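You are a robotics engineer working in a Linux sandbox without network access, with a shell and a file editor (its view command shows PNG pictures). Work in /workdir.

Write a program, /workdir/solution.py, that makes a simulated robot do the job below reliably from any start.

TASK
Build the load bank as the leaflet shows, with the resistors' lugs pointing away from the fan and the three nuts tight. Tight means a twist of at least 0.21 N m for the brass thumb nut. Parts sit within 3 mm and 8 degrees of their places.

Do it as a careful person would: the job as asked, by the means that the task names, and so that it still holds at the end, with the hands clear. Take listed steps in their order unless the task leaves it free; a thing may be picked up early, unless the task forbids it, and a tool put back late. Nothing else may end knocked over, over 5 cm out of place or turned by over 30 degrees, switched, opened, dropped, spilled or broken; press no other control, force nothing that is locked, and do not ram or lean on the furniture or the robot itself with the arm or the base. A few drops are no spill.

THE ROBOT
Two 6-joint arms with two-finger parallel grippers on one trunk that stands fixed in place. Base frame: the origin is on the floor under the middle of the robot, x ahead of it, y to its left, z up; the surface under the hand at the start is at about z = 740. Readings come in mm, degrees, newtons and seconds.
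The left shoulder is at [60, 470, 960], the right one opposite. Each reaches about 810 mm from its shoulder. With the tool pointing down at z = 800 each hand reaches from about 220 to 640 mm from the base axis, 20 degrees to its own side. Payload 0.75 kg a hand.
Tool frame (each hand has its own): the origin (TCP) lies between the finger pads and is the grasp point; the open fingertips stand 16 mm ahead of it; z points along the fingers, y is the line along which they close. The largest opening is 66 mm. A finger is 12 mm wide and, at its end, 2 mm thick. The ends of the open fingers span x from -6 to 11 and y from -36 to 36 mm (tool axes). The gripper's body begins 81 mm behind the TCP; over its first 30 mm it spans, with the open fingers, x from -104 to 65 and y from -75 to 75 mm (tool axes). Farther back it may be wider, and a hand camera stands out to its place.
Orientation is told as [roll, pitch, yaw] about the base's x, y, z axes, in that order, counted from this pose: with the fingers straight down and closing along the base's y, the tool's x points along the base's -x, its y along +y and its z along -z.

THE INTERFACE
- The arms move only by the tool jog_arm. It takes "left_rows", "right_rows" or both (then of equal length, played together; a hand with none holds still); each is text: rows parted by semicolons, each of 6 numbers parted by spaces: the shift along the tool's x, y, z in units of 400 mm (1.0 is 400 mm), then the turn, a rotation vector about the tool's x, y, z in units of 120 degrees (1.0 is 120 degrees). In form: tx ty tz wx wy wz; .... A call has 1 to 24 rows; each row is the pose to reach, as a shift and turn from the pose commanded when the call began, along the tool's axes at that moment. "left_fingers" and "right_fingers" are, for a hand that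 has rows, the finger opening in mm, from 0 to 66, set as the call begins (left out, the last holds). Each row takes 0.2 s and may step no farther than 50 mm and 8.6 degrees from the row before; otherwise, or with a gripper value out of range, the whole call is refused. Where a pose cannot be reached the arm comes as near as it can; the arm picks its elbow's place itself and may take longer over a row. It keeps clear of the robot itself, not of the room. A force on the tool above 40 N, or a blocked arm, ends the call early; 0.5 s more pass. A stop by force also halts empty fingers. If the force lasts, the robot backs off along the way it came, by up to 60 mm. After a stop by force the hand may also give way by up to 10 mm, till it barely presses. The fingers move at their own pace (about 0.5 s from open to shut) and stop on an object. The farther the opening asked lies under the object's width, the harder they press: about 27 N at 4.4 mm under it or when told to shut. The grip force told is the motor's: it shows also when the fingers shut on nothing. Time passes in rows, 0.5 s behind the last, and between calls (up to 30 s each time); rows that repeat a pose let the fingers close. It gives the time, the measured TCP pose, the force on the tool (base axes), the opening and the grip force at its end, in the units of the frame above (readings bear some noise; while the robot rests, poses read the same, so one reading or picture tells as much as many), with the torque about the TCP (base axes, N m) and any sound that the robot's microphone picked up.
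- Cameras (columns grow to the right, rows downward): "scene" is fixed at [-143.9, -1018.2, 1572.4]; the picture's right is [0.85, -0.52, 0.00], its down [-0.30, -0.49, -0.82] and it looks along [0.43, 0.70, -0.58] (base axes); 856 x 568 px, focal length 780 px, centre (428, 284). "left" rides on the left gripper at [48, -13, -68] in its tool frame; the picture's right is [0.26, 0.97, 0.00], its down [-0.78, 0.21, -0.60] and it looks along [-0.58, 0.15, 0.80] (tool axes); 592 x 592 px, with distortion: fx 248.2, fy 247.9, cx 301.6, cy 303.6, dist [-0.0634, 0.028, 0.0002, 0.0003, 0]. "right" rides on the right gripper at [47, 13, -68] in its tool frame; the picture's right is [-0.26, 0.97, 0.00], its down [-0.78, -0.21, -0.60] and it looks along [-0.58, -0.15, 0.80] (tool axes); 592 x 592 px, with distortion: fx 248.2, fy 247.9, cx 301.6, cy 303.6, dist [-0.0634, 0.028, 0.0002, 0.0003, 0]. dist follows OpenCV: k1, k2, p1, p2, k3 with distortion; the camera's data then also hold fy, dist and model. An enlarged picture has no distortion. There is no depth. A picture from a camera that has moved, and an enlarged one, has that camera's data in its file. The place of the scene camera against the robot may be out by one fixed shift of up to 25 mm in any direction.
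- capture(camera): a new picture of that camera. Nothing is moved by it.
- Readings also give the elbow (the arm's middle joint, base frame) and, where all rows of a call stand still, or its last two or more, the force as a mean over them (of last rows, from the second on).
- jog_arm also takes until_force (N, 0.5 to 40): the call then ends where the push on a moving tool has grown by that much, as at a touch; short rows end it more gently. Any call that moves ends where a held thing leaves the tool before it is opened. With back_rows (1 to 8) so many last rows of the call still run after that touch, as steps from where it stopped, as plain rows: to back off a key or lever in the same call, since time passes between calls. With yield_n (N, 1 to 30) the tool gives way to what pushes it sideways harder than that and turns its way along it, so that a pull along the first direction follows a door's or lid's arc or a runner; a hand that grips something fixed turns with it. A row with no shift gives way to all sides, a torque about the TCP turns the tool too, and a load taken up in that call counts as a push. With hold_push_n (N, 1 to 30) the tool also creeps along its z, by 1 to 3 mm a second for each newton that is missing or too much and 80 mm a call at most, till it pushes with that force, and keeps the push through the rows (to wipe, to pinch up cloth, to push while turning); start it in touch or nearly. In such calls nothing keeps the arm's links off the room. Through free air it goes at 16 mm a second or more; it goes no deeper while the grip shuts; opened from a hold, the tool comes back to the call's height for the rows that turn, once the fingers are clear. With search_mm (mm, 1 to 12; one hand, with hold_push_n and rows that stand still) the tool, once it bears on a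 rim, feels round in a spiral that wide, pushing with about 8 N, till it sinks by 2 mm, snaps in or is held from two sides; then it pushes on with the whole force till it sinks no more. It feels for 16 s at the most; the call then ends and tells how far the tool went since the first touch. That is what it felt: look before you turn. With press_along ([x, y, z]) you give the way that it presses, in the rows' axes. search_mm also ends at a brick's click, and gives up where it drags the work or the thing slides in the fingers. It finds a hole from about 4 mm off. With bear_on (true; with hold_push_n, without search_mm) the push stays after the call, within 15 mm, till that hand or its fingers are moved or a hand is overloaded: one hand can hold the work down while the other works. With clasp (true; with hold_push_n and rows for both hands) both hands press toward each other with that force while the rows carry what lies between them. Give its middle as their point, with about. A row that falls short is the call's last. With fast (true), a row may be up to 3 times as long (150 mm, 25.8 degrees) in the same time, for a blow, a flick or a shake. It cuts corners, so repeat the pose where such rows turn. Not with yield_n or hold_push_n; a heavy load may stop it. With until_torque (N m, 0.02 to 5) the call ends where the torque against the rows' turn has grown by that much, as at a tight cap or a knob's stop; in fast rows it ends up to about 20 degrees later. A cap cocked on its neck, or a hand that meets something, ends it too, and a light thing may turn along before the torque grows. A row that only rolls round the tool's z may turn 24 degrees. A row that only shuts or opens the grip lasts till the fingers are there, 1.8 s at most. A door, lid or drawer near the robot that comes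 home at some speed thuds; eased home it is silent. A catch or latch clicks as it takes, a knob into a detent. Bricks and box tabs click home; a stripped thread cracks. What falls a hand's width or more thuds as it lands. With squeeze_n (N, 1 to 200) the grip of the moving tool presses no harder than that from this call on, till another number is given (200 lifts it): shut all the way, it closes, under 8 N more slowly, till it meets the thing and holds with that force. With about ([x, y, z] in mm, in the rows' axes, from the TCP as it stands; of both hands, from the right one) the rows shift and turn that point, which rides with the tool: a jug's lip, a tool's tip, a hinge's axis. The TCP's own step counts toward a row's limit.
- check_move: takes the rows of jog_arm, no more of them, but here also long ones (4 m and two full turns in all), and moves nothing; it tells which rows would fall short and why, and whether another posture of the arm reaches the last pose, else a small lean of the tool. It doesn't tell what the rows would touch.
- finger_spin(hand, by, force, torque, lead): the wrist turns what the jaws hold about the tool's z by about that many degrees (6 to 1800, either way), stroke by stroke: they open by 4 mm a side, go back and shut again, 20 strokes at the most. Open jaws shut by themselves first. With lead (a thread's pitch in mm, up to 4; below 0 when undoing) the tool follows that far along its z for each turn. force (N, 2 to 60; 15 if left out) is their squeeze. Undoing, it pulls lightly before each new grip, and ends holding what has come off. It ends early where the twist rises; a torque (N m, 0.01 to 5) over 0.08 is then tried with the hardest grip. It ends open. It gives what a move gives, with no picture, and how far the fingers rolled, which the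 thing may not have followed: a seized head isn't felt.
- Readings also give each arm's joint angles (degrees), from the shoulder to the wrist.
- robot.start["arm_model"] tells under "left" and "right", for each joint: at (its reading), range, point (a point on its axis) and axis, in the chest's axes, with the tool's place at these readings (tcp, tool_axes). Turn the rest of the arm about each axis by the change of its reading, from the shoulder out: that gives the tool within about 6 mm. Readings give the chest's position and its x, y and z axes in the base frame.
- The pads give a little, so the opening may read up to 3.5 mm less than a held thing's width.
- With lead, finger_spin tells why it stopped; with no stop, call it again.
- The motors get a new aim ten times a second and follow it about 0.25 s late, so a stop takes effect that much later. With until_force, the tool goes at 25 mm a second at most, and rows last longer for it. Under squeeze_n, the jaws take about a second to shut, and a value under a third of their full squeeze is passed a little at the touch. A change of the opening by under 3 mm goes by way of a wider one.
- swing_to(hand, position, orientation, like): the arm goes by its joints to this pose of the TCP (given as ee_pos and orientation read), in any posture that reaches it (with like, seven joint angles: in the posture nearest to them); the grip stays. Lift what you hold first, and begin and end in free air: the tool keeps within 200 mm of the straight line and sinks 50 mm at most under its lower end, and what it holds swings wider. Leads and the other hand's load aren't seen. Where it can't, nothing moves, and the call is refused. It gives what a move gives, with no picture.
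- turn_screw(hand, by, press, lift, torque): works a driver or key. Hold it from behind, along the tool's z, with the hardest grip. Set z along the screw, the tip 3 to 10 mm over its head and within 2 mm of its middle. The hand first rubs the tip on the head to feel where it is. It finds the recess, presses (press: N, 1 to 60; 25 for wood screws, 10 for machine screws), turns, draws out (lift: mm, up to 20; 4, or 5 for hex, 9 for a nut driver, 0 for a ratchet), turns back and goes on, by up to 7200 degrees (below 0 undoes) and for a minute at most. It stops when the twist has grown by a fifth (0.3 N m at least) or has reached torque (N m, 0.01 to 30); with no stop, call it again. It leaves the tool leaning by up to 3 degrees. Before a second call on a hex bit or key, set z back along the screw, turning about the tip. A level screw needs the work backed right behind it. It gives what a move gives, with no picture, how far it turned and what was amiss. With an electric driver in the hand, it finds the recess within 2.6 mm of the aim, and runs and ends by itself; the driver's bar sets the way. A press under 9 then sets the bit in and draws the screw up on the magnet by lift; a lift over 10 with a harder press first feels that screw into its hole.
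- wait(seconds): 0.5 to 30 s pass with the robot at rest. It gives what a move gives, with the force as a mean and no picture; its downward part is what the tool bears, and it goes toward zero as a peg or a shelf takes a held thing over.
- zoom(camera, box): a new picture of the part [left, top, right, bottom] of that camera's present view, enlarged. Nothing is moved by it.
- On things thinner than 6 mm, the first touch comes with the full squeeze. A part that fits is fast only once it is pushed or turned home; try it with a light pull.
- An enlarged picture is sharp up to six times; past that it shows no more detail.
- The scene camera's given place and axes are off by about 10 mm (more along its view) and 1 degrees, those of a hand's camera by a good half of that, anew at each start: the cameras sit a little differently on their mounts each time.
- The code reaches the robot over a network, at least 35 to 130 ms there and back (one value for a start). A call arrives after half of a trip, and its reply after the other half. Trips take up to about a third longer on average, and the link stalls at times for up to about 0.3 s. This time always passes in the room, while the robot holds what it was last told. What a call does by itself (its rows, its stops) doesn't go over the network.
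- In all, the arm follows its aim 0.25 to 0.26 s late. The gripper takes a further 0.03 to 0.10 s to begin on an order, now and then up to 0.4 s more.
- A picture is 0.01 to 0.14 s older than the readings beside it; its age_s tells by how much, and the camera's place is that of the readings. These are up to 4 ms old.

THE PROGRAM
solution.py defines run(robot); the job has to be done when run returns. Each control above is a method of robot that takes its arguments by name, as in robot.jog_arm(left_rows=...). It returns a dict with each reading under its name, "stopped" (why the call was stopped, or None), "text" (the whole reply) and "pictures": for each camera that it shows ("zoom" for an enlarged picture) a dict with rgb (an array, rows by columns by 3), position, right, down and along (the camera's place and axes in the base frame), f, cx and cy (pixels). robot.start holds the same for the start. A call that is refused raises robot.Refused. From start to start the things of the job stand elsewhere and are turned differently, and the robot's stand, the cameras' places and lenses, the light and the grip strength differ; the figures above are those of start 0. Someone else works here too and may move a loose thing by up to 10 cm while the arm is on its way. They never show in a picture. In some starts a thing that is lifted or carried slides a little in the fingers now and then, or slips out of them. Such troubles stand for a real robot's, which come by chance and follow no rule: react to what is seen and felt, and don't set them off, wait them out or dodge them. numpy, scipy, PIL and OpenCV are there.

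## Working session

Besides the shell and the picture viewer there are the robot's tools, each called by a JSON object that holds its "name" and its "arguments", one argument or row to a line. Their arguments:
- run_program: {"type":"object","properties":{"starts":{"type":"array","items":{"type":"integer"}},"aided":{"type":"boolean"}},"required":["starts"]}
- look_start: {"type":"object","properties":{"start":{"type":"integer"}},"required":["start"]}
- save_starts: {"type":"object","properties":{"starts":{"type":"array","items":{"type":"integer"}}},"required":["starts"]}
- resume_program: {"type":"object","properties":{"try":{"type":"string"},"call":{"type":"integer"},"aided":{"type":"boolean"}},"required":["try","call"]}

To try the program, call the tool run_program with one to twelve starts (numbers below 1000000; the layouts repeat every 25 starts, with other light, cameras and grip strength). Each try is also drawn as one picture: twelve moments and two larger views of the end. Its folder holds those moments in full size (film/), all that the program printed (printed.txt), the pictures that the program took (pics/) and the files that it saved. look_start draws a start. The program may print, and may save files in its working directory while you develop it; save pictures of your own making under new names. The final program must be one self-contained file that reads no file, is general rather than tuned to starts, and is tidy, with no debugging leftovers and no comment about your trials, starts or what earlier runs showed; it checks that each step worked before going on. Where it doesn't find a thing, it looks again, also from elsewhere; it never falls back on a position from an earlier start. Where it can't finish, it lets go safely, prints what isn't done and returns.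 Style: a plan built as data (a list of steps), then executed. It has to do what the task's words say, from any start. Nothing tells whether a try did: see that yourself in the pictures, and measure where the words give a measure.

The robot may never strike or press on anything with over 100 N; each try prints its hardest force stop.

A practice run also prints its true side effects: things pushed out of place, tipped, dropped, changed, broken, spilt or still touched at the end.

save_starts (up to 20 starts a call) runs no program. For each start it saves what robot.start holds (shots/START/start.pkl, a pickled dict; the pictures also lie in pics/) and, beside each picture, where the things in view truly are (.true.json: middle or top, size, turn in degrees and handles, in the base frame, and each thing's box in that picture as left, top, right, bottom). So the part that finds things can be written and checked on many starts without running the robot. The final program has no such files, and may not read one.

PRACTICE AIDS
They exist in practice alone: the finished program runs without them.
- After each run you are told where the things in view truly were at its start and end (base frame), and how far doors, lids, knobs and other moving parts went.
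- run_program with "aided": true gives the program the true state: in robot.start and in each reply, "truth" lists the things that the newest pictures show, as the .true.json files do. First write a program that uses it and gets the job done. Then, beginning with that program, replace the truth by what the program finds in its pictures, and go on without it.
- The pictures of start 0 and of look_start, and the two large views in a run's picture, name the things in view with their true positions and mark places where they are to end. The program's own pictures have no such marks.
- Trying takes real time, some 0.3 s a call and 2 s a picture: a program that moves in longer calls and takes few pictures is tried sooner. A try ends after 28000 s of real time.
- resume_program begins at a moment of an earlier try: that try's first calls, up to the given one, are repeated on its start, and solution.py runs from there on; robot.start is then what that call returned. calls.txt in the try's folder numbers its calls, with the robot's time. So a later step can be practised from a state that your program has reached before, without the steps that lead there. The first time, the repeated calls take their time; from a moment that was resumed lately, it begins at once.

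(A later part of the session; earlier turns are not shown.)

```bash
cd /workdir && cat src/85_nuts.py src/90_job.py src/60_steps.py dev/logs.py
```

```text
# ======================================================================================
# Turning the nuts.
# ======================================================================================

TIGHT, AMPLE = 0.21, 0.30  # N m: what the job asks for, and where the hand stops turning
NUT_OPENING, ROLL = 37.0, 161.0  # the fingers' opening, and how far the wrist rolls either way


class Nut:
    """A nut on its rod, and the hand that turns it. The hand turns by its last joint alone; for
    a far rod it leans, and the pads rock on the nut's rim."""

    def __init__(self, cell, thing):
        self.cell, self.thing, self.step = cell, thing, thing.step
        options = []
        for arm, lean in itertools.product(cell.arms, range(25)):
            away = heading(thing.middle - apply(inv(arm.deviation.frame), SHOULDER[arm.name]))
            R = turn(Z, away) @ turn(Y, -lean) @ DOWN
            q = arm.joints(shift(thing.middle) @ R @ shift(0, 0, -GRIP[2]))
            options.append((strain(q) + np.square(lean / 11) + 0.2 * (arm is not cell.active), arm, R, lean))
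        _, self.arm, self.attitude, self.lean = min(options, key=lambda option: option[0])
        self.free = []  # twist readings while it runs freely

    @property
    def gap(self):
        return place(self.thing.pose)[2] - self.step.floor

    def window(self):
        """How far past the middle of the rim the fingertips belong, and the slack in that:
        both have to be on the rim, and neither on the bar."""
        sine, cosine = np.sin(np.radians(self.lean)), np.cos(np.radians(self.lean))
        least, most = max(0.5, 14 * sine - 5 * cosine + 2), min(7, (max(self.gap, 0) + 9.7 - 21 * sine) / cosine)
        return (least + most) / 2, np.clip((most - least) / 2 - 0.8, 0.9, 1.8)

    def tool(self, roll):
        """The pose with the fingertips round the nut."""
        middle = place(self.thing.pose) + (HUB + NUT_HEIGHT) / 2 * Z
        return shift(middle) @ self.attitude @ turn(Z, roll) @ shift(0, 0, self.window()[0] - GRIP[2])

    def measure(self):
        """Finds the nut against the hand."""
        fit = self.cell.sight(self.arm, self.thing, 7)
        if fit.quality < 0.4:
            raise Stopped("the nut cannot be made out")
        self.thing.pose = shift(apply(fit.pose, (0, 0, NUT_HEIGHT)) - NUT_HEIGHT * Z)

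    def approach(self):
        """Brings the open fingers down round the nut."""
        arm, cell = self.arm, self.cell
        cell.travel(arm, arm.joints(self.tool(-ROLL) @ shift(0, 0, -36)), NUT_OPENING + 6)
        arm.register(arm.picture(), BASE)
        self.measure()
        above = self.tool(-ROLL) @ shift(0, 0, -16)
        arm.line(above)
        arm.settle(above, (2, 2, 3, 1.5, 1.5, 5), tries=4)
        arm.plunge(place(arm.pose)[2] - place(self.tool(-ROLL))[2] - 2)

    def grip(self, roll):
        """Rolls the open hand round, centres it on the nut and shuts it."""
        arm = self.arm
        arm.trim((arm.joints(self.tool(roll)) - arm.q) * np.eye(6)[5])
        for _ in range(3):
            self.measure()
            before = arm.pose
            left = arm.settle(self.tool(roll), (0.8, 0.8, self.window()[1], 1.5, 1.5, 6), GRIP[2] * Z, tries=8)
            if left < 1.5 and norm(place(arm.pose) - place(before)) < 6:
                break
        if left > 2.5:
            raise Stopped("the hand cannot be centred on the nut")
        if arm.way[:5].any():
            arm.trim()
        arm.fingers(0)
        self.cell.note("nut grip", arm, gap=self.gap, left=left, force=arm.read("gripper_force"), lean=self.lean)
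        if not 24 < arm.width < 31:
            raise Stopped("the fingers did not shut on the nut")

    def stroke(self, press):
        """Turns the nut by the wrist's whole range, or until it is tight: the twist is ample, or
        the fingers ride over the knurl. Gives the greatest twist that it bore."""
        arm, turned, twists = self.arm, 0.0, [0.0]
        self.grip(-ROLL)
        width = arm.width
        if press:
            arm.plunge(press)
        while turned < 2 * ROLL:
            free = np.median(self.free + [0.08, 0.08])
            angle = 7 if max(twists[-3:]) > 0.09 or turned < 14 and self.gap < 1.7 else 22 if self.gap < 2.3 else 81
            arm.roll(min(angle, 2 * ROLL - turned))
            turned += angle
            twists.append(arm.twist - free)
            if twists[-1] < 0.07:
                self.free.append(arm.twist)
            rides = max(twists) > TIGHT - 0.04 and twists[-1] < max(twists) - 0.11
            if np.mean(twists[-2:]) > AMPLE or twists[-1] > AMPLE + 0.05 or rides or arm.width < width - 2.6:
                break
        self.cell.note("stroke", arm, twists=np.array(twists), free=free, off=difference(arm.pose, self.tool(0))[:3])
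        arm.fingers(NUT_OPENING)
        return max(twists)

    def back_off(self):
        self.grip(ROLL)
        self.arm.roll(-200)
        self.arm.fingers(NUT_OPENING)

    def screw(self):
        """Runs the nut down and pulls it tight. Tells whether it is seated and tight."""
        self.approach()
        gaps, best, pulls = [], 0.0, 0
        while len(gaps) < 22 and pulls < 3 and best < AMPLE - 0.03:
            idle = len(gaps) >= 3 and gaps[-3] - self.gap < 0.7
            twist = self.stroke(press=4 if idle and self.gap > 2 else 2 if self.gap > 6.2 and len(gaps) < 2 else 0)
            gaps.append(self.gap)
            if twist > TIGHT - 0.04 and self.gap > 2.8:
                self.back_off()
            elif twist > TIGHT - 0.04:
                best, pulls = max(best, twist), pulls + 1
        self.arm.fingers(NUT_OPENING + 6)
        self.arm.line(up(14, self.arm.pose) @ shift(0, 0, -10))
        self.cell.note("nut done", self.arm, best=best, gap=self.gap)
        return best > TIGHT + 0.02


# ======================================================================================
# Working through the steps.
# ======================================================================================

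class Builder(Handler):
    """Does the steps one by one, and deals with what goes wrong on the way."""

    def __init__(self, robot):
        super().__init__(robot)
        self.tight, self.in_reach, self.carry_on = set(), {}, None

    def planner(self, thing, things=None):
        return Planner(self.arms, self.things if things is None else things, thing, self.failures)

    def candidates(self, step):
        """The loose things that suit a step, in groups: first those that need no turning over."""
        fitting = [thing for thing in self.loose if thing.kind is step.kind]
        if step.redness is not None and fitting:
            return [[min(fitting, key=lambda thing: abs(thing.redness - step.redness))]]
        level = [thing for thing in fitting if thing.pose[2, 2] * step.seat[2, 2] > 0.4]
        return [level, [thing for thing in fitting if thing not in level]]

    def choose(self, step):
        """The next carry toward a step: of its own part, or of a thing that is in the way."""
        if self.lacking(step.kind) and (step.redness is not None or not self.candidates(step)[0]):
            self.seek(step.kind)
        if step.redness is not None:
            self.study_resistors()
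            if self.lacking(step.kind):
                raise Stuck("a resistor cannot be found")
        groups = self.candidates(step)
        for thing in self.loose:
            if gap(step.kind.shape, step.seat, thing.shape, thing.pose) < 3 and not any(thing in g for g in groups):
                return self.planner(thing).aside([place(step.seat)]), None
        for group in groups:
            legs = [leg for leg in (self.planner(thing).plan(step.goals()) for thing in group) if leg]
            if legs:
                return min(legs, key=lambda leg: leg.cost - 3 * (leg.thing.rise > 45)), step.goals()
        for thing in (thing for group in groups for thing in group):
            points = thing.middle, place(step.seat)
            near = sorted((min(norm(other.middle - p) for p in points), k) for k, other in enumerate(self.loose))
            for other in (self.loose[k] for distance, k in near if 0 < distance < 170):
                if self.planner(thing, [t for t in self.things if t is not other]).plan(step.goals()):
                    leg = self.planner(other).aside(points)
                    if leg:
                        return leg, None
        return None, None

    def early_leg(self, step):
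        """A carry that fetches a part which the growing stack would shut in, or None."""
        later = STEPS[STEPS.index(step) + 1:]
        for thing in self.loose:
            uses = [s for s in later if s.kind is thing.kind
                    and (s.seat[2, 2] > 0) == (thing.pose[2, 2] > -0.4 or thing.kind.name != "bush")]
            key = tuple((thing.middle / 12).round())
            if not uses or thing.middle[0] < -170 or abs(thing.middle[1]) > 290 or key in self.in_reach:
                continue
            stack = [Thing(s.kind, s.seat) for s in STEPS[:STEPS.index(uses[-1])]]
            self.in_reach[key] = self.planner(thing, stack).aside()
            if self.in_reach[key] is None or self.in_reach[key].cost > 6:
                leg = self.planner(thing).aside([(x, 0, 0) for x in (0, 100)])
                if leg:
                    del self.in_reach[key]
                    return leg
        return None

    def carry(self, leg, goals, step):
        """Looks at the thing from above, takes it, and builds it in or sets it down."""
        arm, thing = leg.arm, leg.thing
        self.note("leg", arm, name=thing.kind.name, lean=(lean_of(thing.pose @ leg.grasp), lean_of(leg.station.pose @ leg.grasp)), seat=leg.station.seat, station=leg.station.pose, cost=leg.cost, pick=thing.pose)
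        known = [(other, other.pose) for other in self.things]
        if self.look_at(thing.middle, 240, heading((thing.pose @ leg.grasp)[:3, 1]) - 90, [arm]):
            self.notice(arm, thing.middle, 150)
        if thing not in self.things:
            return self.seek(thing.kind, thing.middle)
        if len(known) != len(self.things) or any(other.pose is not pose for other, pose in known):
            leg = self.planner(thing).plan(goals) if goals else self.planner(thing).solve([leg.station])
        origin = thing.pose
        if leg is None or not self.take(leg):
            return None
        self.carry_on = leg, origin
        if not leg.station.seat:
            self.set_down(leg.arm, leg.station)
        elif any(thing in group for group in self.candidates(step)) and self.put_in(leg, step):
            if not self.inspect(step, thing, leg.arm) and thing not in self.things:
                self.seek(thing.kind, thing.middle)
        else:
            self.put_away(leg, origin)

    def recover(self, step, trouble):
        """Gets the hand clear after a bump or a slip, and looks what has become of things."""
        arm = self.active
        print(f"{step.title}: {str(trouble)[:70]}; looking again")
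        thing, where = arm.held, apply(arm.pose, GRIP)
        if isinstance(trouble, Slipped):
            arm.held = None
            self.things.remove(thing)
        elif thing is None and 8 < arm.width and arm.read("gripper_force") > 5:
            arm.fingers(arm.width + 11)
        if arm.held is not None:
            thing.pose = arm.pose @ arm.in_hand
            arm.line(up(min(thing.rise, 30 if thing.rise <= 45 else 150), arm.pose), 6)
            self.failures.append(self.carry_on[0].station.pose @ self.carry_on[0].grasp)
            return self.put_away(*self.carry_on)
        arm.follow(arm.spaced(np.array([arm.q, self.raised(arm, arm.pose, self.lowest(arm, arm.pose) + 30)]), 8))
        if thing is not None and thing.kind is step.kind and norm((where - place(step.seat))[:2]) < 100:
            thing.pose = up(8 * step.tighten, step.seat)
            self.things.append(thing)
            self.inspect(step, thing)
        if thing is not None:
            self.seek(thing.kind, where)

    def built(self, step):
        return next((thing for thing in self.things if thing.step is step), None)

    def advance(self, step):
        """Does the next thing toward a step."""
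        if self.built(step):
            if Nut(self, self.built(step)).screw():
                self.tight.add(step.title)
            return
        for thing in self.loose:
            if thing.kind is step.kind and step.is_met_by(thing.pose) and self.inspect(step, thing):
                return
        leg, goals = self.early_leg(step), None
        if leg is None:
            leg, goals = self.choose(step)
        if leg is None:
            raise Stuck(f"no {step.kind.name} can be found and brought to its place")
        self.carry(leg, goals, step)

    def is_done(self, step):
        return self.built(step) is not None and (not step.tighten or step.title in self.tight)

    def do(self, step):
        self.note("step", self.arms[0], title=step.title)
        trouble = None
        for _ in range(16):
            try:
                if trouble is not None:
                    self.recover(step, trouble)
                    trouble = None
                if self.is_done(step):
                    return
                self.advance(step)
            except Stopped as new:
                trouble = new
        if not self.is_done(step):
            raise Stuck("it did not work out in many tries")

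    def finish(self):
        """Leaves the hands empty and clear."""
        for _ in range(4):
            try:
                arm = self.active
                if arm is not None and arm.held is not None:
                    self.put_away(*self.carry_on)
                if arm is not None:
                    self.park(arm)
                return
            except Slipped:
                self.active.held = None
            except Stopped:
                continue


def run(robot):
    builder = Builder(robot)
    try:
        builder.wake()
        builder.survey()
        for step in STEPS:
            builder.do(step)
    except (Stuck, Stopped, robot.Refused) as reason:
        print(f"Giving up: {reason}")
    builder.finish()
    left = [step.title for step in STEPS if not builder.is_done(step)]
    print("Not done: " + "; ".join(left) if left else "The load bank is built and its nuts are tight.")


# ======================================================================================
# The job, as the leaflet shows it.
# ======================================================================================

class Step:
    """A part and its seat; the turns about the upright that suit it there; the height at which
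    its underside meets the rod or pocket that leads it in; how far over its seat it may be let
    go; the redness of the resistor that is meant; and whether it is then screwed tight."""

    def __init__(self, title, kind, seat, yaws, entry=ROD_TOP, drops=(0,), redness=None, tighten=False):
        self.title, self.kind, self.seat, self.yaws = title, KINDS[kind], seat, yaws
        self.entry, self.drops, self.redness, self.tighten = entry, drops, redness, tighten
        self.floor = apply(seat, self.kind.shape.corners)[:, 2].min()
        self.mouth = apply(inv(seat), np.r_[place(seat)[:2], self.floor])

    def seats(self):
        return [nudge(self.seat, (0, 0, 0, 0, 0, yaw)) for yaw in self.yaws]

    def goals(self):
        return [Station(up(drop, seat), self.entry - self.floor - drop + 14, drop / 40, 8, seat=True)
                for seat in self.seats() for drop in self.drops]

    def miss(self, pose):
        """How far a part in a pose has its mouth beside and above its seat, and is turned."""
        off = apply(pose, self.mouth) - apply(self.seat, self.mouth)
        turned = angle_between(pose[:3, 2], self.seat[:3, 2])
        if self.yaws is not AROUND:
            turned = min(norm(rotvec(pose @ inv(seat))) for seat in self.seats())
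        return norm(off[:2]), off[2], turned

    def is_met_by(self, pose):
        """Whether a part is in its seat; for a nut, on its thread."""
        beside, above, turned = self.miss(pose)
        return beside < 3 and -3.5 < above < (12 if self.tighten else 3.5) and turned < (9 if self.tighten else 5.5)


def on_rod(y, z, pose=UPRIGHT):
    return shift(ROD_X, y, z) @ pose


TUBE_FOOT = PLATE + FLANGE
BAR_FOOT = TUBE_FOOT + TUBE_HEIGHT + FLANGE
RODS = dict(zip(("left", "middle", "right"), ROD_Y))
TUBES = {"left": ("green", -1.0), "middle": ("brown", 1.0), "right": ("black", 0.05)}
STEPS = (
    [Step("fan in its pocket", "fan", shift(POCKET_X, 0, PLATE), (0, 180), entry=POCKET_TOP + 10)]
    + [Step(f"lower bush on the {rod} rod", "bush", on_rod(y, PLATE), AROUND, drops=(0, 14, 28, 42))
       for rod, y in RODS.items()]
    + [Step(f"{colour} resistor on the {rod} rod", "resistor", on_rod(RODS[rod], TUBE_FOOT, turn(Z, 180)),
            (0,), redness=redness) for rod, (colour, redness) in TUBES.items()]
    + [Step(f"upper bush on the {rod} rod", "bush", on_rod(y, BAR_FOOT, turn(X, 180)), AROUND)
       for rod, y in RODS.items()]
    + [Step("tie bar over the rods", "tie bar", on_rod(0, BAR_FOOT), (0, 180))]
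    + [Step(f"nut tight on the {rod} rod", "nut", on_rod(y, BAR_FOOT + BAR_HEIGHT), AROUND, drops=(8,),
            tighten=True) for rod, y in RODS.items()])

import pickle,time,traceback,base64
np.set_printoptions(precision=2,suppress=True,linewidth=200)
LOG=[]; TAG=['']; CALLS=[0]; _call=Cell.call
def _note(s,kind,arm,**k):
    d=arm.deviation
    if kind=='step': TAG[0]=k['title']; save_state(s,'%02d'%[x.title for x in STEPS].index(k['title']),k['title'])
    if kind=='picture': k['data']=dict(k['data'],rgb=None,jpg=cv2.imencode('.jpg',np.asarray(k['data']['rgb'],np.uint8),[1,88,cv2.IMWRITE_JPEG_SAMPLING_FACTOR,cv2.IMWRITE_JPEG_SAMPLING_FACTOR_444])[1].tobytes())
    if kind=='leg': k['things']=[(t.kind.name,t.pose,t.step is not None) for t in s.things]
    LOG.append(dict(kind=kind,tag=TAG[0],h=arm.name,t=s.last['clock'],call=CALLS[0],reading=arm.reading,command=arm.command,mount=arm.mount,w=arm.width,F=arm.read('force'),M=arm.read('wrist_torque'),pose=arm.pose,frame=d.frame,truth=s.last.get('truth') if kind=='picture' else None,**k))
Cell.note=_note
def _counted(s,control,**k):
    CALLS[0]+=1; r=_call(s,control,**k); t=r.get('text','')
    if r.get('stopped') or 'sound' in t or 'heard' in t: LOG.append(dict(kind='event',tag=TAG[0],h='-',t=r['clock'],call=CALLS[0],what=str(r.get('stopped'))[:160]+'|'+' '.join(l for l in t.split('\n') if 'sound' in l or 'heard' in l)[:90]))
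    return r
Cell.call=_counted
def save_state(c,name,title):
    st=dict(call=CALLS[0],active=c.active and c.active.name,title=title,tight=c.tight,failures=c.failures,looks=c.looks,in_reach=list(c.in_reach),
      things=[(t.kind.name,t.pose,None if t.step is None else STEPS.index(t.step),t.lugs,t.tints) for t in c.things],
      arms={a.name:dict(dev=dict(a.deviation.__dict__),mount=a.mount,command=a.command,way=a.way,board=a.board,lens={k:v for k,v in c.robot.start['pictures'][a.name].items() if k!='rgb'}) for a in c.arms})
    pickle.dump(st,open('state_%s.pkl'%name,'wb'))
def restore(robot,st):
    CALLS[0]=st['call']
    robot.start['pictures']={h:dict(a['lens'],rgb=np.zeros((592,592,3),np.uint8)) for h,a in st['arms'].items()}
    c=Builder(robot); c.tight,c.failures,c.looks=st['tight'],st['failures'],st['looks']; c.in_reach=dict.fromkeys(st['in_reach'])
    for k,p,s,lugs,tints in st['things']: t=Thing(KINDS[k],p); t.step=None if s is None else STEPS[s]; t.lugs,t.tints=lugs,tints; c.things.append(t)
    for a in c.arms:
        d=st['arms'][a.name]; a.deviation.__dict__.update(d['dev']); a.mount,a.command,a.way,a.board=d['mount'],d['command'],d['way'],d['board']
        if st['active']==a.name: c.active=a
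    return c
_run=run
def run(robot):
    try:
        if 'STATE' in globals():
            st=pickle.loads(base64.b64decode(STATE)); c=restore(robot,st); k=[x.title for x in STEPS].index(st['title'])
            try:
                for step in STEPS[k:k+globals().get('COUNT',99)]: c.do(step)
            except Stuck as e: print('stuck',e)
            c.finish()
        else: _run(robot)
    except Exception: print(traceback.format_exc()[-700:])
    finally:
        pickle.dump(LOG,open('log.pkl','wb'))
        print('steps',[int(e['t']) for e in LOG if e['kind']=='step'],'legs',sum(e['kind']=='leg' for e in LOG),'events',[(int(e['t']),e['what'][:14]+e['what'][e['what'].index('|'):][:22]) for e in LOG if e['kind']=='event'][:8],'nuts',[round(float(e['best']),2) for e in LOG if e['kind']=='nut done'])
```

```bash
cd /workdir && cat src/20_kit.py src/50_plan.py
```

```text
# ======================================================================================
# The kit. Its frame has the origin on the board under the middle of the base; x points
# from the rods to the fan, z up. A part's frame stands at the middle of its underside.
# ======================================================================================

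PLATE, ROD_TOP, ROD_X, ROD_Y, POCKET_X, POCKET_TOP = 10.0, 140.0, -25.0, (65, 0, -65), 41.1, 23.9
BOARD_X, BOARD_Y, TABLE = (-200, 150), (-390, 390), -8.0
FLANGE, BUSH_HEIGHT, TUBE_HEIGHT, BAR_HEIGHT, NUT_HEIGHT, HUB = 10.0, 17.0, 90.0, 6.0, 15.0, 5.0
LUG_Z, SCREW_X = (9.8, 80.2), 24.6

BUSH = Shape(
    [drum(15, 0, FLANGE, sides=24),
     Hull(np.r_[ring_points(9, FLANGE, 16), ring_points(9, 14, 16), ring_points(7.5, BUSH_HEIGHT, 16)])],
    [rim(15, 0, 48), rim(15, FLANGE, 48), rim(9, FLANGE, 16), rim(7.5, BUSH_HEIGHT, 20),
     rim(4.8, 0, 14), rim(3.5, 1.3, 12), rim(4.8, BUSH_HEIGHT, 10), rim(3.5, BUSH_HEIGHT - 1.3, 8)],
    [(0, 0, 15, 1, FLANGE - 1, 4), (0, 0, 9, FLANGE + 1, 14, 2)])
NUT = Shape(
    [drum(14, HUB, NUT_HEIGHT, sides=24), drum(8, 0, HUB)],
    [rim(14, HUB, 61), rim(14, NUT_HEIGHT, 61), rim(3.35, NUT_HEIGHT, 24), rim(8, 0, 20), rim(3.35, 0, 16)],
    [(0, 0, 14.2, HUB + 1, NUT_HEIGHT - 1, 5)])
TUBE = Shape(
    [drum(16, 0, TUBE_HEIGHT, sides=24)],
    [rim(16, z, 44, -1) for z in (0, TUBE_HEIGHT)] + [rim(9.35, z, 30, 1) for z in (1, TUBE_HEIGHT - 1)]
    + [rim(16.1, z, 24) for z in (2.8, TUBE_HEIGHT - 2.8)]
    + [rim(16.6, z + side * 4.05, 24) for z in LUG_Z for side in (-1, 1)],
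    [(0, 0, 16.2, 15, 75, 14)], spacing=8)
LUGS = Shape(TUBE.hulls + [box(16, 29, -1, 1, z - 3.9, z + 3.9) for z in LUG_Z],
             [box_edges(17.5, 28.8, -1, 1, z - 3.9, z + 3.9, 2.5) for z in LUG_Z], spacing=900)
RESISTOR = Shape(LUGS.hulls, [TUBE.sharp, LUGS.sharp], TUBE.tubes, spacing=8)
FAN = Shape([box(-12.5, 12.5, -30, 30, 0, 60)], [box_edges(-12.5, 12.5, -30, 30, 0, 60, 3)])
BAR = Shape(
    [box(-17, 17, -88, 88, 0, BAR_HEIGHT)],
    [box_edges(-17, 17, -88, 88, 0, BAR_HEIGHT, 5)] + [rim(4, BAR_HEIGHT, 20, y=y) for y in ROD_Y])

POCKET = [box(23.6, 58.6, s * 30.6, s * 35.1, PLATE, POCKET_TOP) for s in (-1, 1)] + [
    box(x, x + 4.4, -35.1, 35.1, PLATE, POCKET_TOP) for x in (23.6, 54.2)]
BASE = Shape(
    [box(-65, 65, -105, 105, 0, PLATE)] + POCKET
    + [Hull(np.r_[ring_points(3, PLATE, 8, ROD_X, y), ring_points(3, ROD_TOP - 1.5, 8, ROD_X, y),
                  ring_points(2, ROD_TOP, 8, ROD_X, y)]) for y in ROD_Y],
    [outline(-64.6, 64.6, -104.5, 104.5, PLATE, 6), outline(28, 54.2, -30.6, 30.6, PLATE, 8)]
    + [outline(23.6, 58.6, -35.1, 35.1, z, 6) for z in (PLATE, POCKET_TOP)]
    + [rim(2, ROD_TOP, 10, x=ROD_X, y=y) for y in ROD_Y],
    [(ROD_X, y, r, z0, z1, n) for y in ROD_Y for r, z0, z1, n in ((3, 14, 118, 14), (2.9, 121, 138, 8))])
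RODS_ALONE = Shape(BASE.hulls[1:], spacing=900)
BOARD = Shape([box(*BOARD_X, *BOARD_Y, TABLE, 0)], [outline(*BOARD_X, *BOARD_Y, 0, 14)], spacing=900)
KIT = Shape(BASE.hulls + BOARD.hulls, [BASE.sharp, BOARD.sharp], BASE.tubes, spacing=900)
PEGS = Shape([drum(9, 0, 13, -25, y, sides=8) for y in (200, 280, -200)]
             + [drum(3.5, 0, 13, -125, y, sides=6) for y in (180, 240, 300)]
             + [drum(16, 0, 9, -125, y, sides=12) for y in (-180, -240, -300)]
             + [box(49, 101, y - 4, y + 4, 0, 12) for y in (217, 283)])
ROOM = Shape([box(-235, 900, -900, 900, -60, TABLE), BOARD.hulls[0],
              Hull([(x, y, z) for x, z in ((183, TABLE), (265, 300), (900, TABLE), (900, 300))
                    for y in (-420, 420)])], spacing=2000)

# The hand, in its tool frame. GRIP is the middle between the fingertips.
# Its camera sees best along CLEAR_VIEW, past the fingertips.
DOWN, GRIP, OPEN = np.diag([-1.0, 1, -1, 1]), np.array([2.7, 0, 15.5]), 66.0
CLEAR_VIEW = unit((-0.3, 0, 1))


def finger_edges(width):
    """The straight edges that outline the fingers in their hand's camera (tool frame)."""
    edges = []
    for s in (-1, 1):
        y = s * width / 2
        edges += [line((7.64, y + s * 1.99, 16.25), (13.97, y + s * 15.63, -15), 20),
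                  line((7.64, y, 16.25), (-2.23, y, 16.25), 10),
                  line((-2.23, y, 16.25), (-13.38, y + s * 3.09, -15), 20)]
    return edges


def finger_hulls(width):
    section = [(16.25, -2.3, 7.7, 0, 2), (-15, -13.4, 14, 3.1, 15.7), (-36, -21, 25, 5, 25),
               (-52, -27, 25, 6.6, 28), (-80, -25, 16, 9, 28)]
    return [Hull([(x, s * (width / 2 + y), z) for z, x0, x1, y0, y1 in part
                  for x in (x0, x1) for y in (y0, y1)])
            for s in (-1, 1) for part in (section[:2], section[1:])]


def fingers(width):
    return Shape(finger_hulls(width), finger_edges(width), spacing=900)


@functools.lru_cache(maxsize=None)
def hand_shape(width, camera_y):
    """Fingers, rail, wrist, the camera on its stalk and the bracket opposite (tool frame)."""
    return Shape(finger_hulls(width) + [
        box(-30, 21, -78, 78, -108, -76), box(-35, 35, -35, 35, -225, -106),
        box(40, 69, camera_y - 15, camera_y + 15, -92, -59),
        box(19, 45, camera_y - 8, camera_y + 8, -100, -76),
        box(-108, -52, -27, 27, -149, -91), box(-55, -28, -16, 16, -137, -104)], spacing=900)


FOREARM_SHAPE = Shape([box(-300, 25, -36, 36, -36, 36)], spacing=900)


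class Kind:
    """A sort of part: how many the kit has, its shape, the share of its edges that shows when it
    is plainly seen, the ways in which it can be held and those in which it rests. A hold is
    (point, headings of the hand, width there, cost)."""

    def __init__(self, name, count, shape, plain, holds, rests):
        self.name, self.count, self.shape, self.plain, self.rests = name, count, shape, plain, rests
        leans = np.arange(-180, 180, 7.5)
        table = [(shift(point) @ turn(Z, yaw) @ turn(Y, leans) @ DOWN @ shift(-GRIP), width, cost)
                 for point, yaws, width, cost in holds for yaw in yaws]
        self.grasps = np.concatenate([row[0] for row in table])
        self.widths, self.costs = (np.repeat([row[k] for row in table], len(leans)) for k in (1, 2))

    def usable(self):
        """The grasps in which the hand touches the part with its fingertips alone."""
        usable = np.ones(len(self.grasps), bool)
        for width in set(self.widths):
            chosen = self.widths == width
            points = apply(inv(self.grasps[chosen]), self.shape.points)
            depth = [hull.distance(points).min(1) for hull in hand_shape(round(width + 7), 0).hulls]
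            usable[chosen] = np.min(depth, 0) > 2.3
        return usable


AROUND = range(0, 360, 15)
UPRIGHT = np.eye(4)


def lying(shape, radius):
    return shift(0, 0, radius) @ turn(X, 90) @ shift(0, 0, -shape.middle[2])


def inverted(shape):
    return shift(0, 0, 2 * shape.middle[2]) @ turn(X, 180)


KINDS = {kind.name: kind for kind in [
    Kind("fan", 1, FAN, 0.58, [((0, y, z), (90, 270), 25, abs(y) / 40 + abs(z - 42) / 40)
                               for y in (0, -17, 17) for z in (42, 18)]
         + [((0, 0, z), (0, 180), 60, 3) for z in (42, 18)],
         [UPRIGHT, shift(0, 0, 12.5) @ turn(Y, 90) @ shift(0, 0, -30)]),
    Kind("tie bar", 1, BAR, 0.75, [((0, y, z), (90, 270), 34, abs(y) / 25 + z / 10)
                                   for y in (0, -16, 16, -48, 48, -58, 58) for z in (2.5, 4.7)], [UPRIGHT]),
    Kind("bush", 6, BUSH, 0.74, [((0, 0, 5), AROUND, 30, 0)], [UPRIGHT, inverted(BUSH), lying(BUSH, 15)]),
    Kind("nut", 3, NUT, 0.58, [((0, 0, 8.5), AROUND, 28, 0)], [UPRIGHT, inverted(NUT), lying(NUT, 14)]),
    Kind("resistor", 3, RESISTOR, 0.58,
         [((0, 0, z), [yaw for yaw in AROUND if abs(wrap(2 * yaw)) <= 90], 32, 0) for z in (18, 72)]
         + [((0, 0, z), (60, 120, 240, 300), 32, 1) for z in (36, 54)],
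         [UPRIGHT] + [lying(RESISTOR, 16.5) @ turn(Z, lugs) for lugs in (-31, 211)])]}


class Thing:
    """A part and where it was last seen; once it is built in, `step` tells by which step. Of a
    resistor, `lugs` tells whether they have been seen and `tints` what colour it showed."""

    def __init__(self, kind, pose):
        self.kind, self.pose, self.step = kind, pose, None
        self.lugs, self.tints = False, [(0.0, 0.05)]

    @property
    def shape(self):
        return self.kind.shape

    @property
    def middle(self):
        return apply(self.pose, self.shape.middle)

    @property
    def corners(self):
        return apply(self.pose, self.shape.corners)

    @property
    def redness(self):
        """Below nought for a green tube, about nought for a black and above for a brown one."""
        red, squareness = np.array(self.tints).T
        return np.sum(red * squareness ** 3) / np.sum(squareness ** 4)

    @property
    def rise(self):
        """How far it has to be lifted to come free: off the ground, or off a rod as well."""
        rods = np.array([(ROD_X, y, z) for y in ROD_Y for z in np.arange(PLATE, ROD_TOP, 3)])
        threaded = self.shape.hulls[0].distance(apply(inv(self.pose), rods)).min() < -1
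        return max(45.0, threaded * (ROD_TOP + 14 - self.corners[:, 2].min()))


# ======================================================================================
# Planning: which hand takes a part how, and whether it has to be set down on the way.
# ======================================================================================

def gap(shape, T, other, U):
    """Distance between two shapes in their poses, as far as it is under 30 mm."""
    least = 30.0
    for a, b, M in ((shape, other, inv(T) @ U), (other, shape, inv(U) @ T)):
        points = apply(M, b.points)
        points = points[np.all((points > a.low - least) & (points < a.high + least), 1)]
        if len(points):
            least = min(least, a.distance(points).min())
    return least


class Space:
    """What stands in the way of an arm, leaving out some things."""

    def __init__(self, things, without=()):
        self.solids = [(BASE, UPRIGHT), (PEGS, UPRIGHT)] + [
            (thing.shape, thing.pose) for thing in things if thing not in without]

    def around(self, shape, T, skip=0):
        middle = apply(T, shape.middle)
        return min([gap(shape, T, other, U) for other, U in self.solids[skip:]
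                    if norm(apply(U, other.middle) - middle) < shape.radius + other.radius + 30] + [30])

    def room(self, arm, T, width, q):
        """Clearance of the hand and forearm; the fingertips may come nearer to the ground."""
        hand = hand_shape(round(width), arm.camera_y)
        forearm = inv(arm.deviation.frame) @ links(arm.name, q)[3]
        ground = ROOM.distance(np.r_[apply(T, hand.corners), apply(forearm, FOREARM_SHAPE.corners)])
        return min(self.around(hand, T), self.around(FOREARM_SHAPE, forearm), 2 + 4 * ground.min())


def lean_of(T):
    return angle_between(T[..., :3, 2], -Z)


class Station:
    """A pose in which a part is taken or left, and how high the hand goes straight up from it."""

    def __init__(self, pose, rise=45.0, cost=0.0, margin=16, seat=False):
        self.pose, self.rise, self.cost, self.margin, self.seat = pose, rise, cost, margin, seat


class Leg:
    """One carry: an arm takes a thing with one of its kind's grasps and brings it to a station."""

    def __init__(self, arm, thing, grasp, station, opening, cost):
        self.arm, self.thing, self.station, self.opening, self.cost = arm, thing, station, opening, cost
        self.index, self.grasp, self.width = grasp, thing.kind.grasps[grasp], thing.kind.widths[grasp]


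class Planner:
    """Finds the cheapest chain of carries that brings a thing to one of the goal stations."""

    CARRY = 2.5

    def __init__(self, arms, things, thing, failures=()):
        self.arms, self.thing, self.kind, self.failures = list(arms), thing, thing.kind, failures
        self.space = Space(things, [thing])

    def estimate(self, stations):
        """Costs by station, arm and grasp, as far as reach and posture tell them, and a key
        for each station and grasp that is the same where the hand's way is the same."""
        poses, rises = np.array([s.pose for s in stations]), np.array([s.rise for s in stations])
        down = -np.einsum("si,gi->sg", poses[:, 2, :3], self.kind.grasps[:, :3, 2])
        skew = np.abs(np.einsum("si,gi->sg", poses[:, 2, :3], self.kind.grasps[:, :3, 1]))
        s, g = np.nonzero((down > np.cos(np.radians(68))) & (skew < 0.2) & self.kind.usable)
        tools = poses[s] @ self.kind.grasps[g]
        marks = np.c_[place(tools), 50 * tools[:, :3, 0], 50 * tools[:, :3, 2], rises[s], self.kind.widths[g]]
        _, some, key = np.unique((marks + 0.13).round() @ np.sqrt(np.arange(2, 13) ** 2 + 1),
                                 return_index=True, return_inverse=True)
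        keys = np.full(down.shape, -1)
        keys[s, g] = key
        common = (np.square(lean_of(tools) / 55) + 4 * skew[s, g] + self.kind.costs[g] / 2
                  + np.array([station.cost for station in stations])[s])
        for failed in self.failures:
            apart = norm(place(tools) - place(failed), axis=1) + 0.7 * norm(rotvec(tools @ inv(failed)), axis=1)
            common += 1.5 * np.exp(-np.square(apart / 25))
        ends = tools[some], shift(np.outer(rises[s][some], Z)) @ tools[some]
        costs = np.full((len(stations), len(self.arms), len(self.kind.grasps)), np.inf, np.float32)
        for a, arm in enumerate(self.arms):
            low, high = (strain(joint_angles(arm.name, arm.deviation.frame @ T)) for T in ends)
            costs[s, a, g] = common + np.maximum(low, high)[key]
        return costs, keys

    def surcharge(self, station, arm, g):
        """What a closer look adds to the estimate (infinite where the hand has no room), and
        how far the fingers may open there."""
        heights = np.linspace(0, station.rise, int(station.rise / 16) + 2)
        tools = shift(np.outer(heights, Z)) @ station.pose @ self.kind.grasps[g]
        qs = arm.joints(tools)
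        best = np.inf, OPEN
        for margin in sorted({station.margin, 8}, reverse=True):
            opening, room = min(OPEN, self.kind.widths[g] + margin), 30 * np.isfinite(strain(qs)).all()
            for T, q in zip(tools, qs):
                room = min(room, self.space.room(arm, T, opening, q)) if room > 2 else room
            if room > 2 and best[0] > 0.4:
                cost = 0.4 * (margin < station.margin) + 1.2 * step_up(-room, -10, -2) ** 2
                best = min(best, (cost, opening))
        return best

    def solve(self, goals, stops=(), limit=np.inf):
        """The first leg of the best chain that costs less than the limit, or None."""
        stations = [Station(self.thing.pose, self.thing.rise), *goals, *stops]
        (costs, keys), openings = self.estimate(stations), {}
        for _ in range(2500):
            total, chain = self.best_chain(costs, 1 + len(goals))
            if total >= limit:
                break
            fresh = [(s, a, g) for s, a, g in chain if (keys[s, g], a) not in openings]
            if not fresh:
                (_, a, g), (s, _, _) = chain[:2]
                return Leg(self.arms[a], self.thing, g, stations[s], openings[keys[0, g], a], total)
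            for s, a, g in fresh:
                if (keys[s, g], a) not in openings:
                    extra, openings[keys[s, g], a] = self.surcharge(stations[s], self.arms[a], g)
                    costs[:, a][keys == keys[s, g]] += extra
                    if np.isinf(extra):
                        break
        return None

    def best_chain(self, costs, first):
        """Cost and nodes (station, arm, grasp) of the best chain with up to two stops."""
        flat = costs.reshape(len(costs), -1)
        goals, stops = flat[1:first], flat[first:]
        to_go = [goals.min(0)]
        at_stop = []
        for _ in range(2 if len(stops) else 0):
            at_stop.append((stops + to_go[-1]).min(1) + self.CARRY)
            to_go.append((stops + at_stop[-1][:, None]).min(0))
        totals = flat[0] + np.array(to_go)
        level, hold = np.unravel_index(np.argmin(totals), totals.shape)
        total, nodes = totals[level, hold], [(0, hold)]
        for k in reversed(range(level)):
            stop = np.argmin(stops[:, hold] + at_stop[k])
            nodes.append((first + stop, hold))
            hold = np.argmin(stops[stop] + to_go[k])
            nodes.append((first + stop, hold))
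        nodes.append((1 + np.argmin(goals[:, hold]), hold))
        return total, [(s, *divmod(hold, costs.shape[2])) for s, hold in nodes]

    def free_spots(self, count):
        """Open places on the board, well apart, the roomiest and most central first."""
        grid = plan_grid((-150, 101), (-340, 341), 0, 15).reshape(-1, 3)
        solid = np.concatenate([apply(T, shape.points) for shape, T in self.space.solids])
        need = self.kind.shape.radius * (self.kind.name == "tie bar") + 30
        distance = np.array([(norm(solid[:, :2] - p[:2], axis=1) - 0.2 * solid[:, 2]).min() for p in grid])
        middle = place(inv(self.arms[0].deviation.frame) @ shift(360, 0, 750))
        worth = np.minimum(distance - min(need, 50), 25) - norm(grid - middle, axis=1) / 12
        spots = []
        for k in np.argsort(-worth):
            if distance[k] > 24 and all(norm(grid[k] - p) > 75 for p in spots):
                spots.append(grid[k])
        return spots[:count]

    def stops(self, rests, count):
        """Stations at which the thing can be set down to be taken anew."""
        found = []
        for spot, rest, yaw in itertools.product(self.free_spots(count), rests, range(0, 360, 30)):
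            pose = shift(spot) @ turn(Z, yaw) @ rest
            corners = apply(pose, self.kind.shape.corners)
            room = self.space.around(self.kind.shape, pose)
            if room > 10 and corners[:, 0].min() > BOARD_X[0] - 15:
                found.append(Station(pose, cost=0.3 * (1 - room / 30) + (lean_of(rest) % 180 > 1)))
        return found

    def level_rests(self, *poses):
        """The rests that need little or no turning over from one of the poses."""
        angles = [min(angle_between(rest[2, :3], T[2, :3]) for T in poses) for rest in self.kind.rests]
        return [rest for rest, angle in zip(self.kind.rests, angles) if angle <= max(30, min(angles))]

    def aside(self, avoid=()):
        """A carry that takes the thing out of the way, to a place well off some points."""
        stops = [stop for stop in self.stops(self.level_rests(self.thing.pose), 10)
                 if all(norm((place(stop.pose) - point)[:2]) > 110 for point in avoid)]
        return self.solve(stops) if stops else None

    def drop_off(self, leg):
        """A station at which the thing can be left as the leg's hand holds it, or None."""
        stops = self.stops(self.kind.rests, 6)
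        costs = self.estimate(stops)[0][:, self.arms.index(leg.arm), leg.index] if stops else []
        return next((stops[k] for k in np.argsort(costs) if np.isfinite(costs[k])
                     and self.surcharge(stops[k], leg.arm, leg.index)[0] < 1), None)

    def plan(self, goals):
        direct = self.solve(goals)
        if direct is not None and direct.cost < self.CARRY + 1:
            return direct
        limit = np.inf if direct is None else direct.cost
        level = self.level_rests(self.thing.pose, goals[0].pose)
        return (self.solve(goals, self.stops(level, 5), limit) or direct
                or self.solve(goals, self.stops(self.kind.rests, 8)))
```

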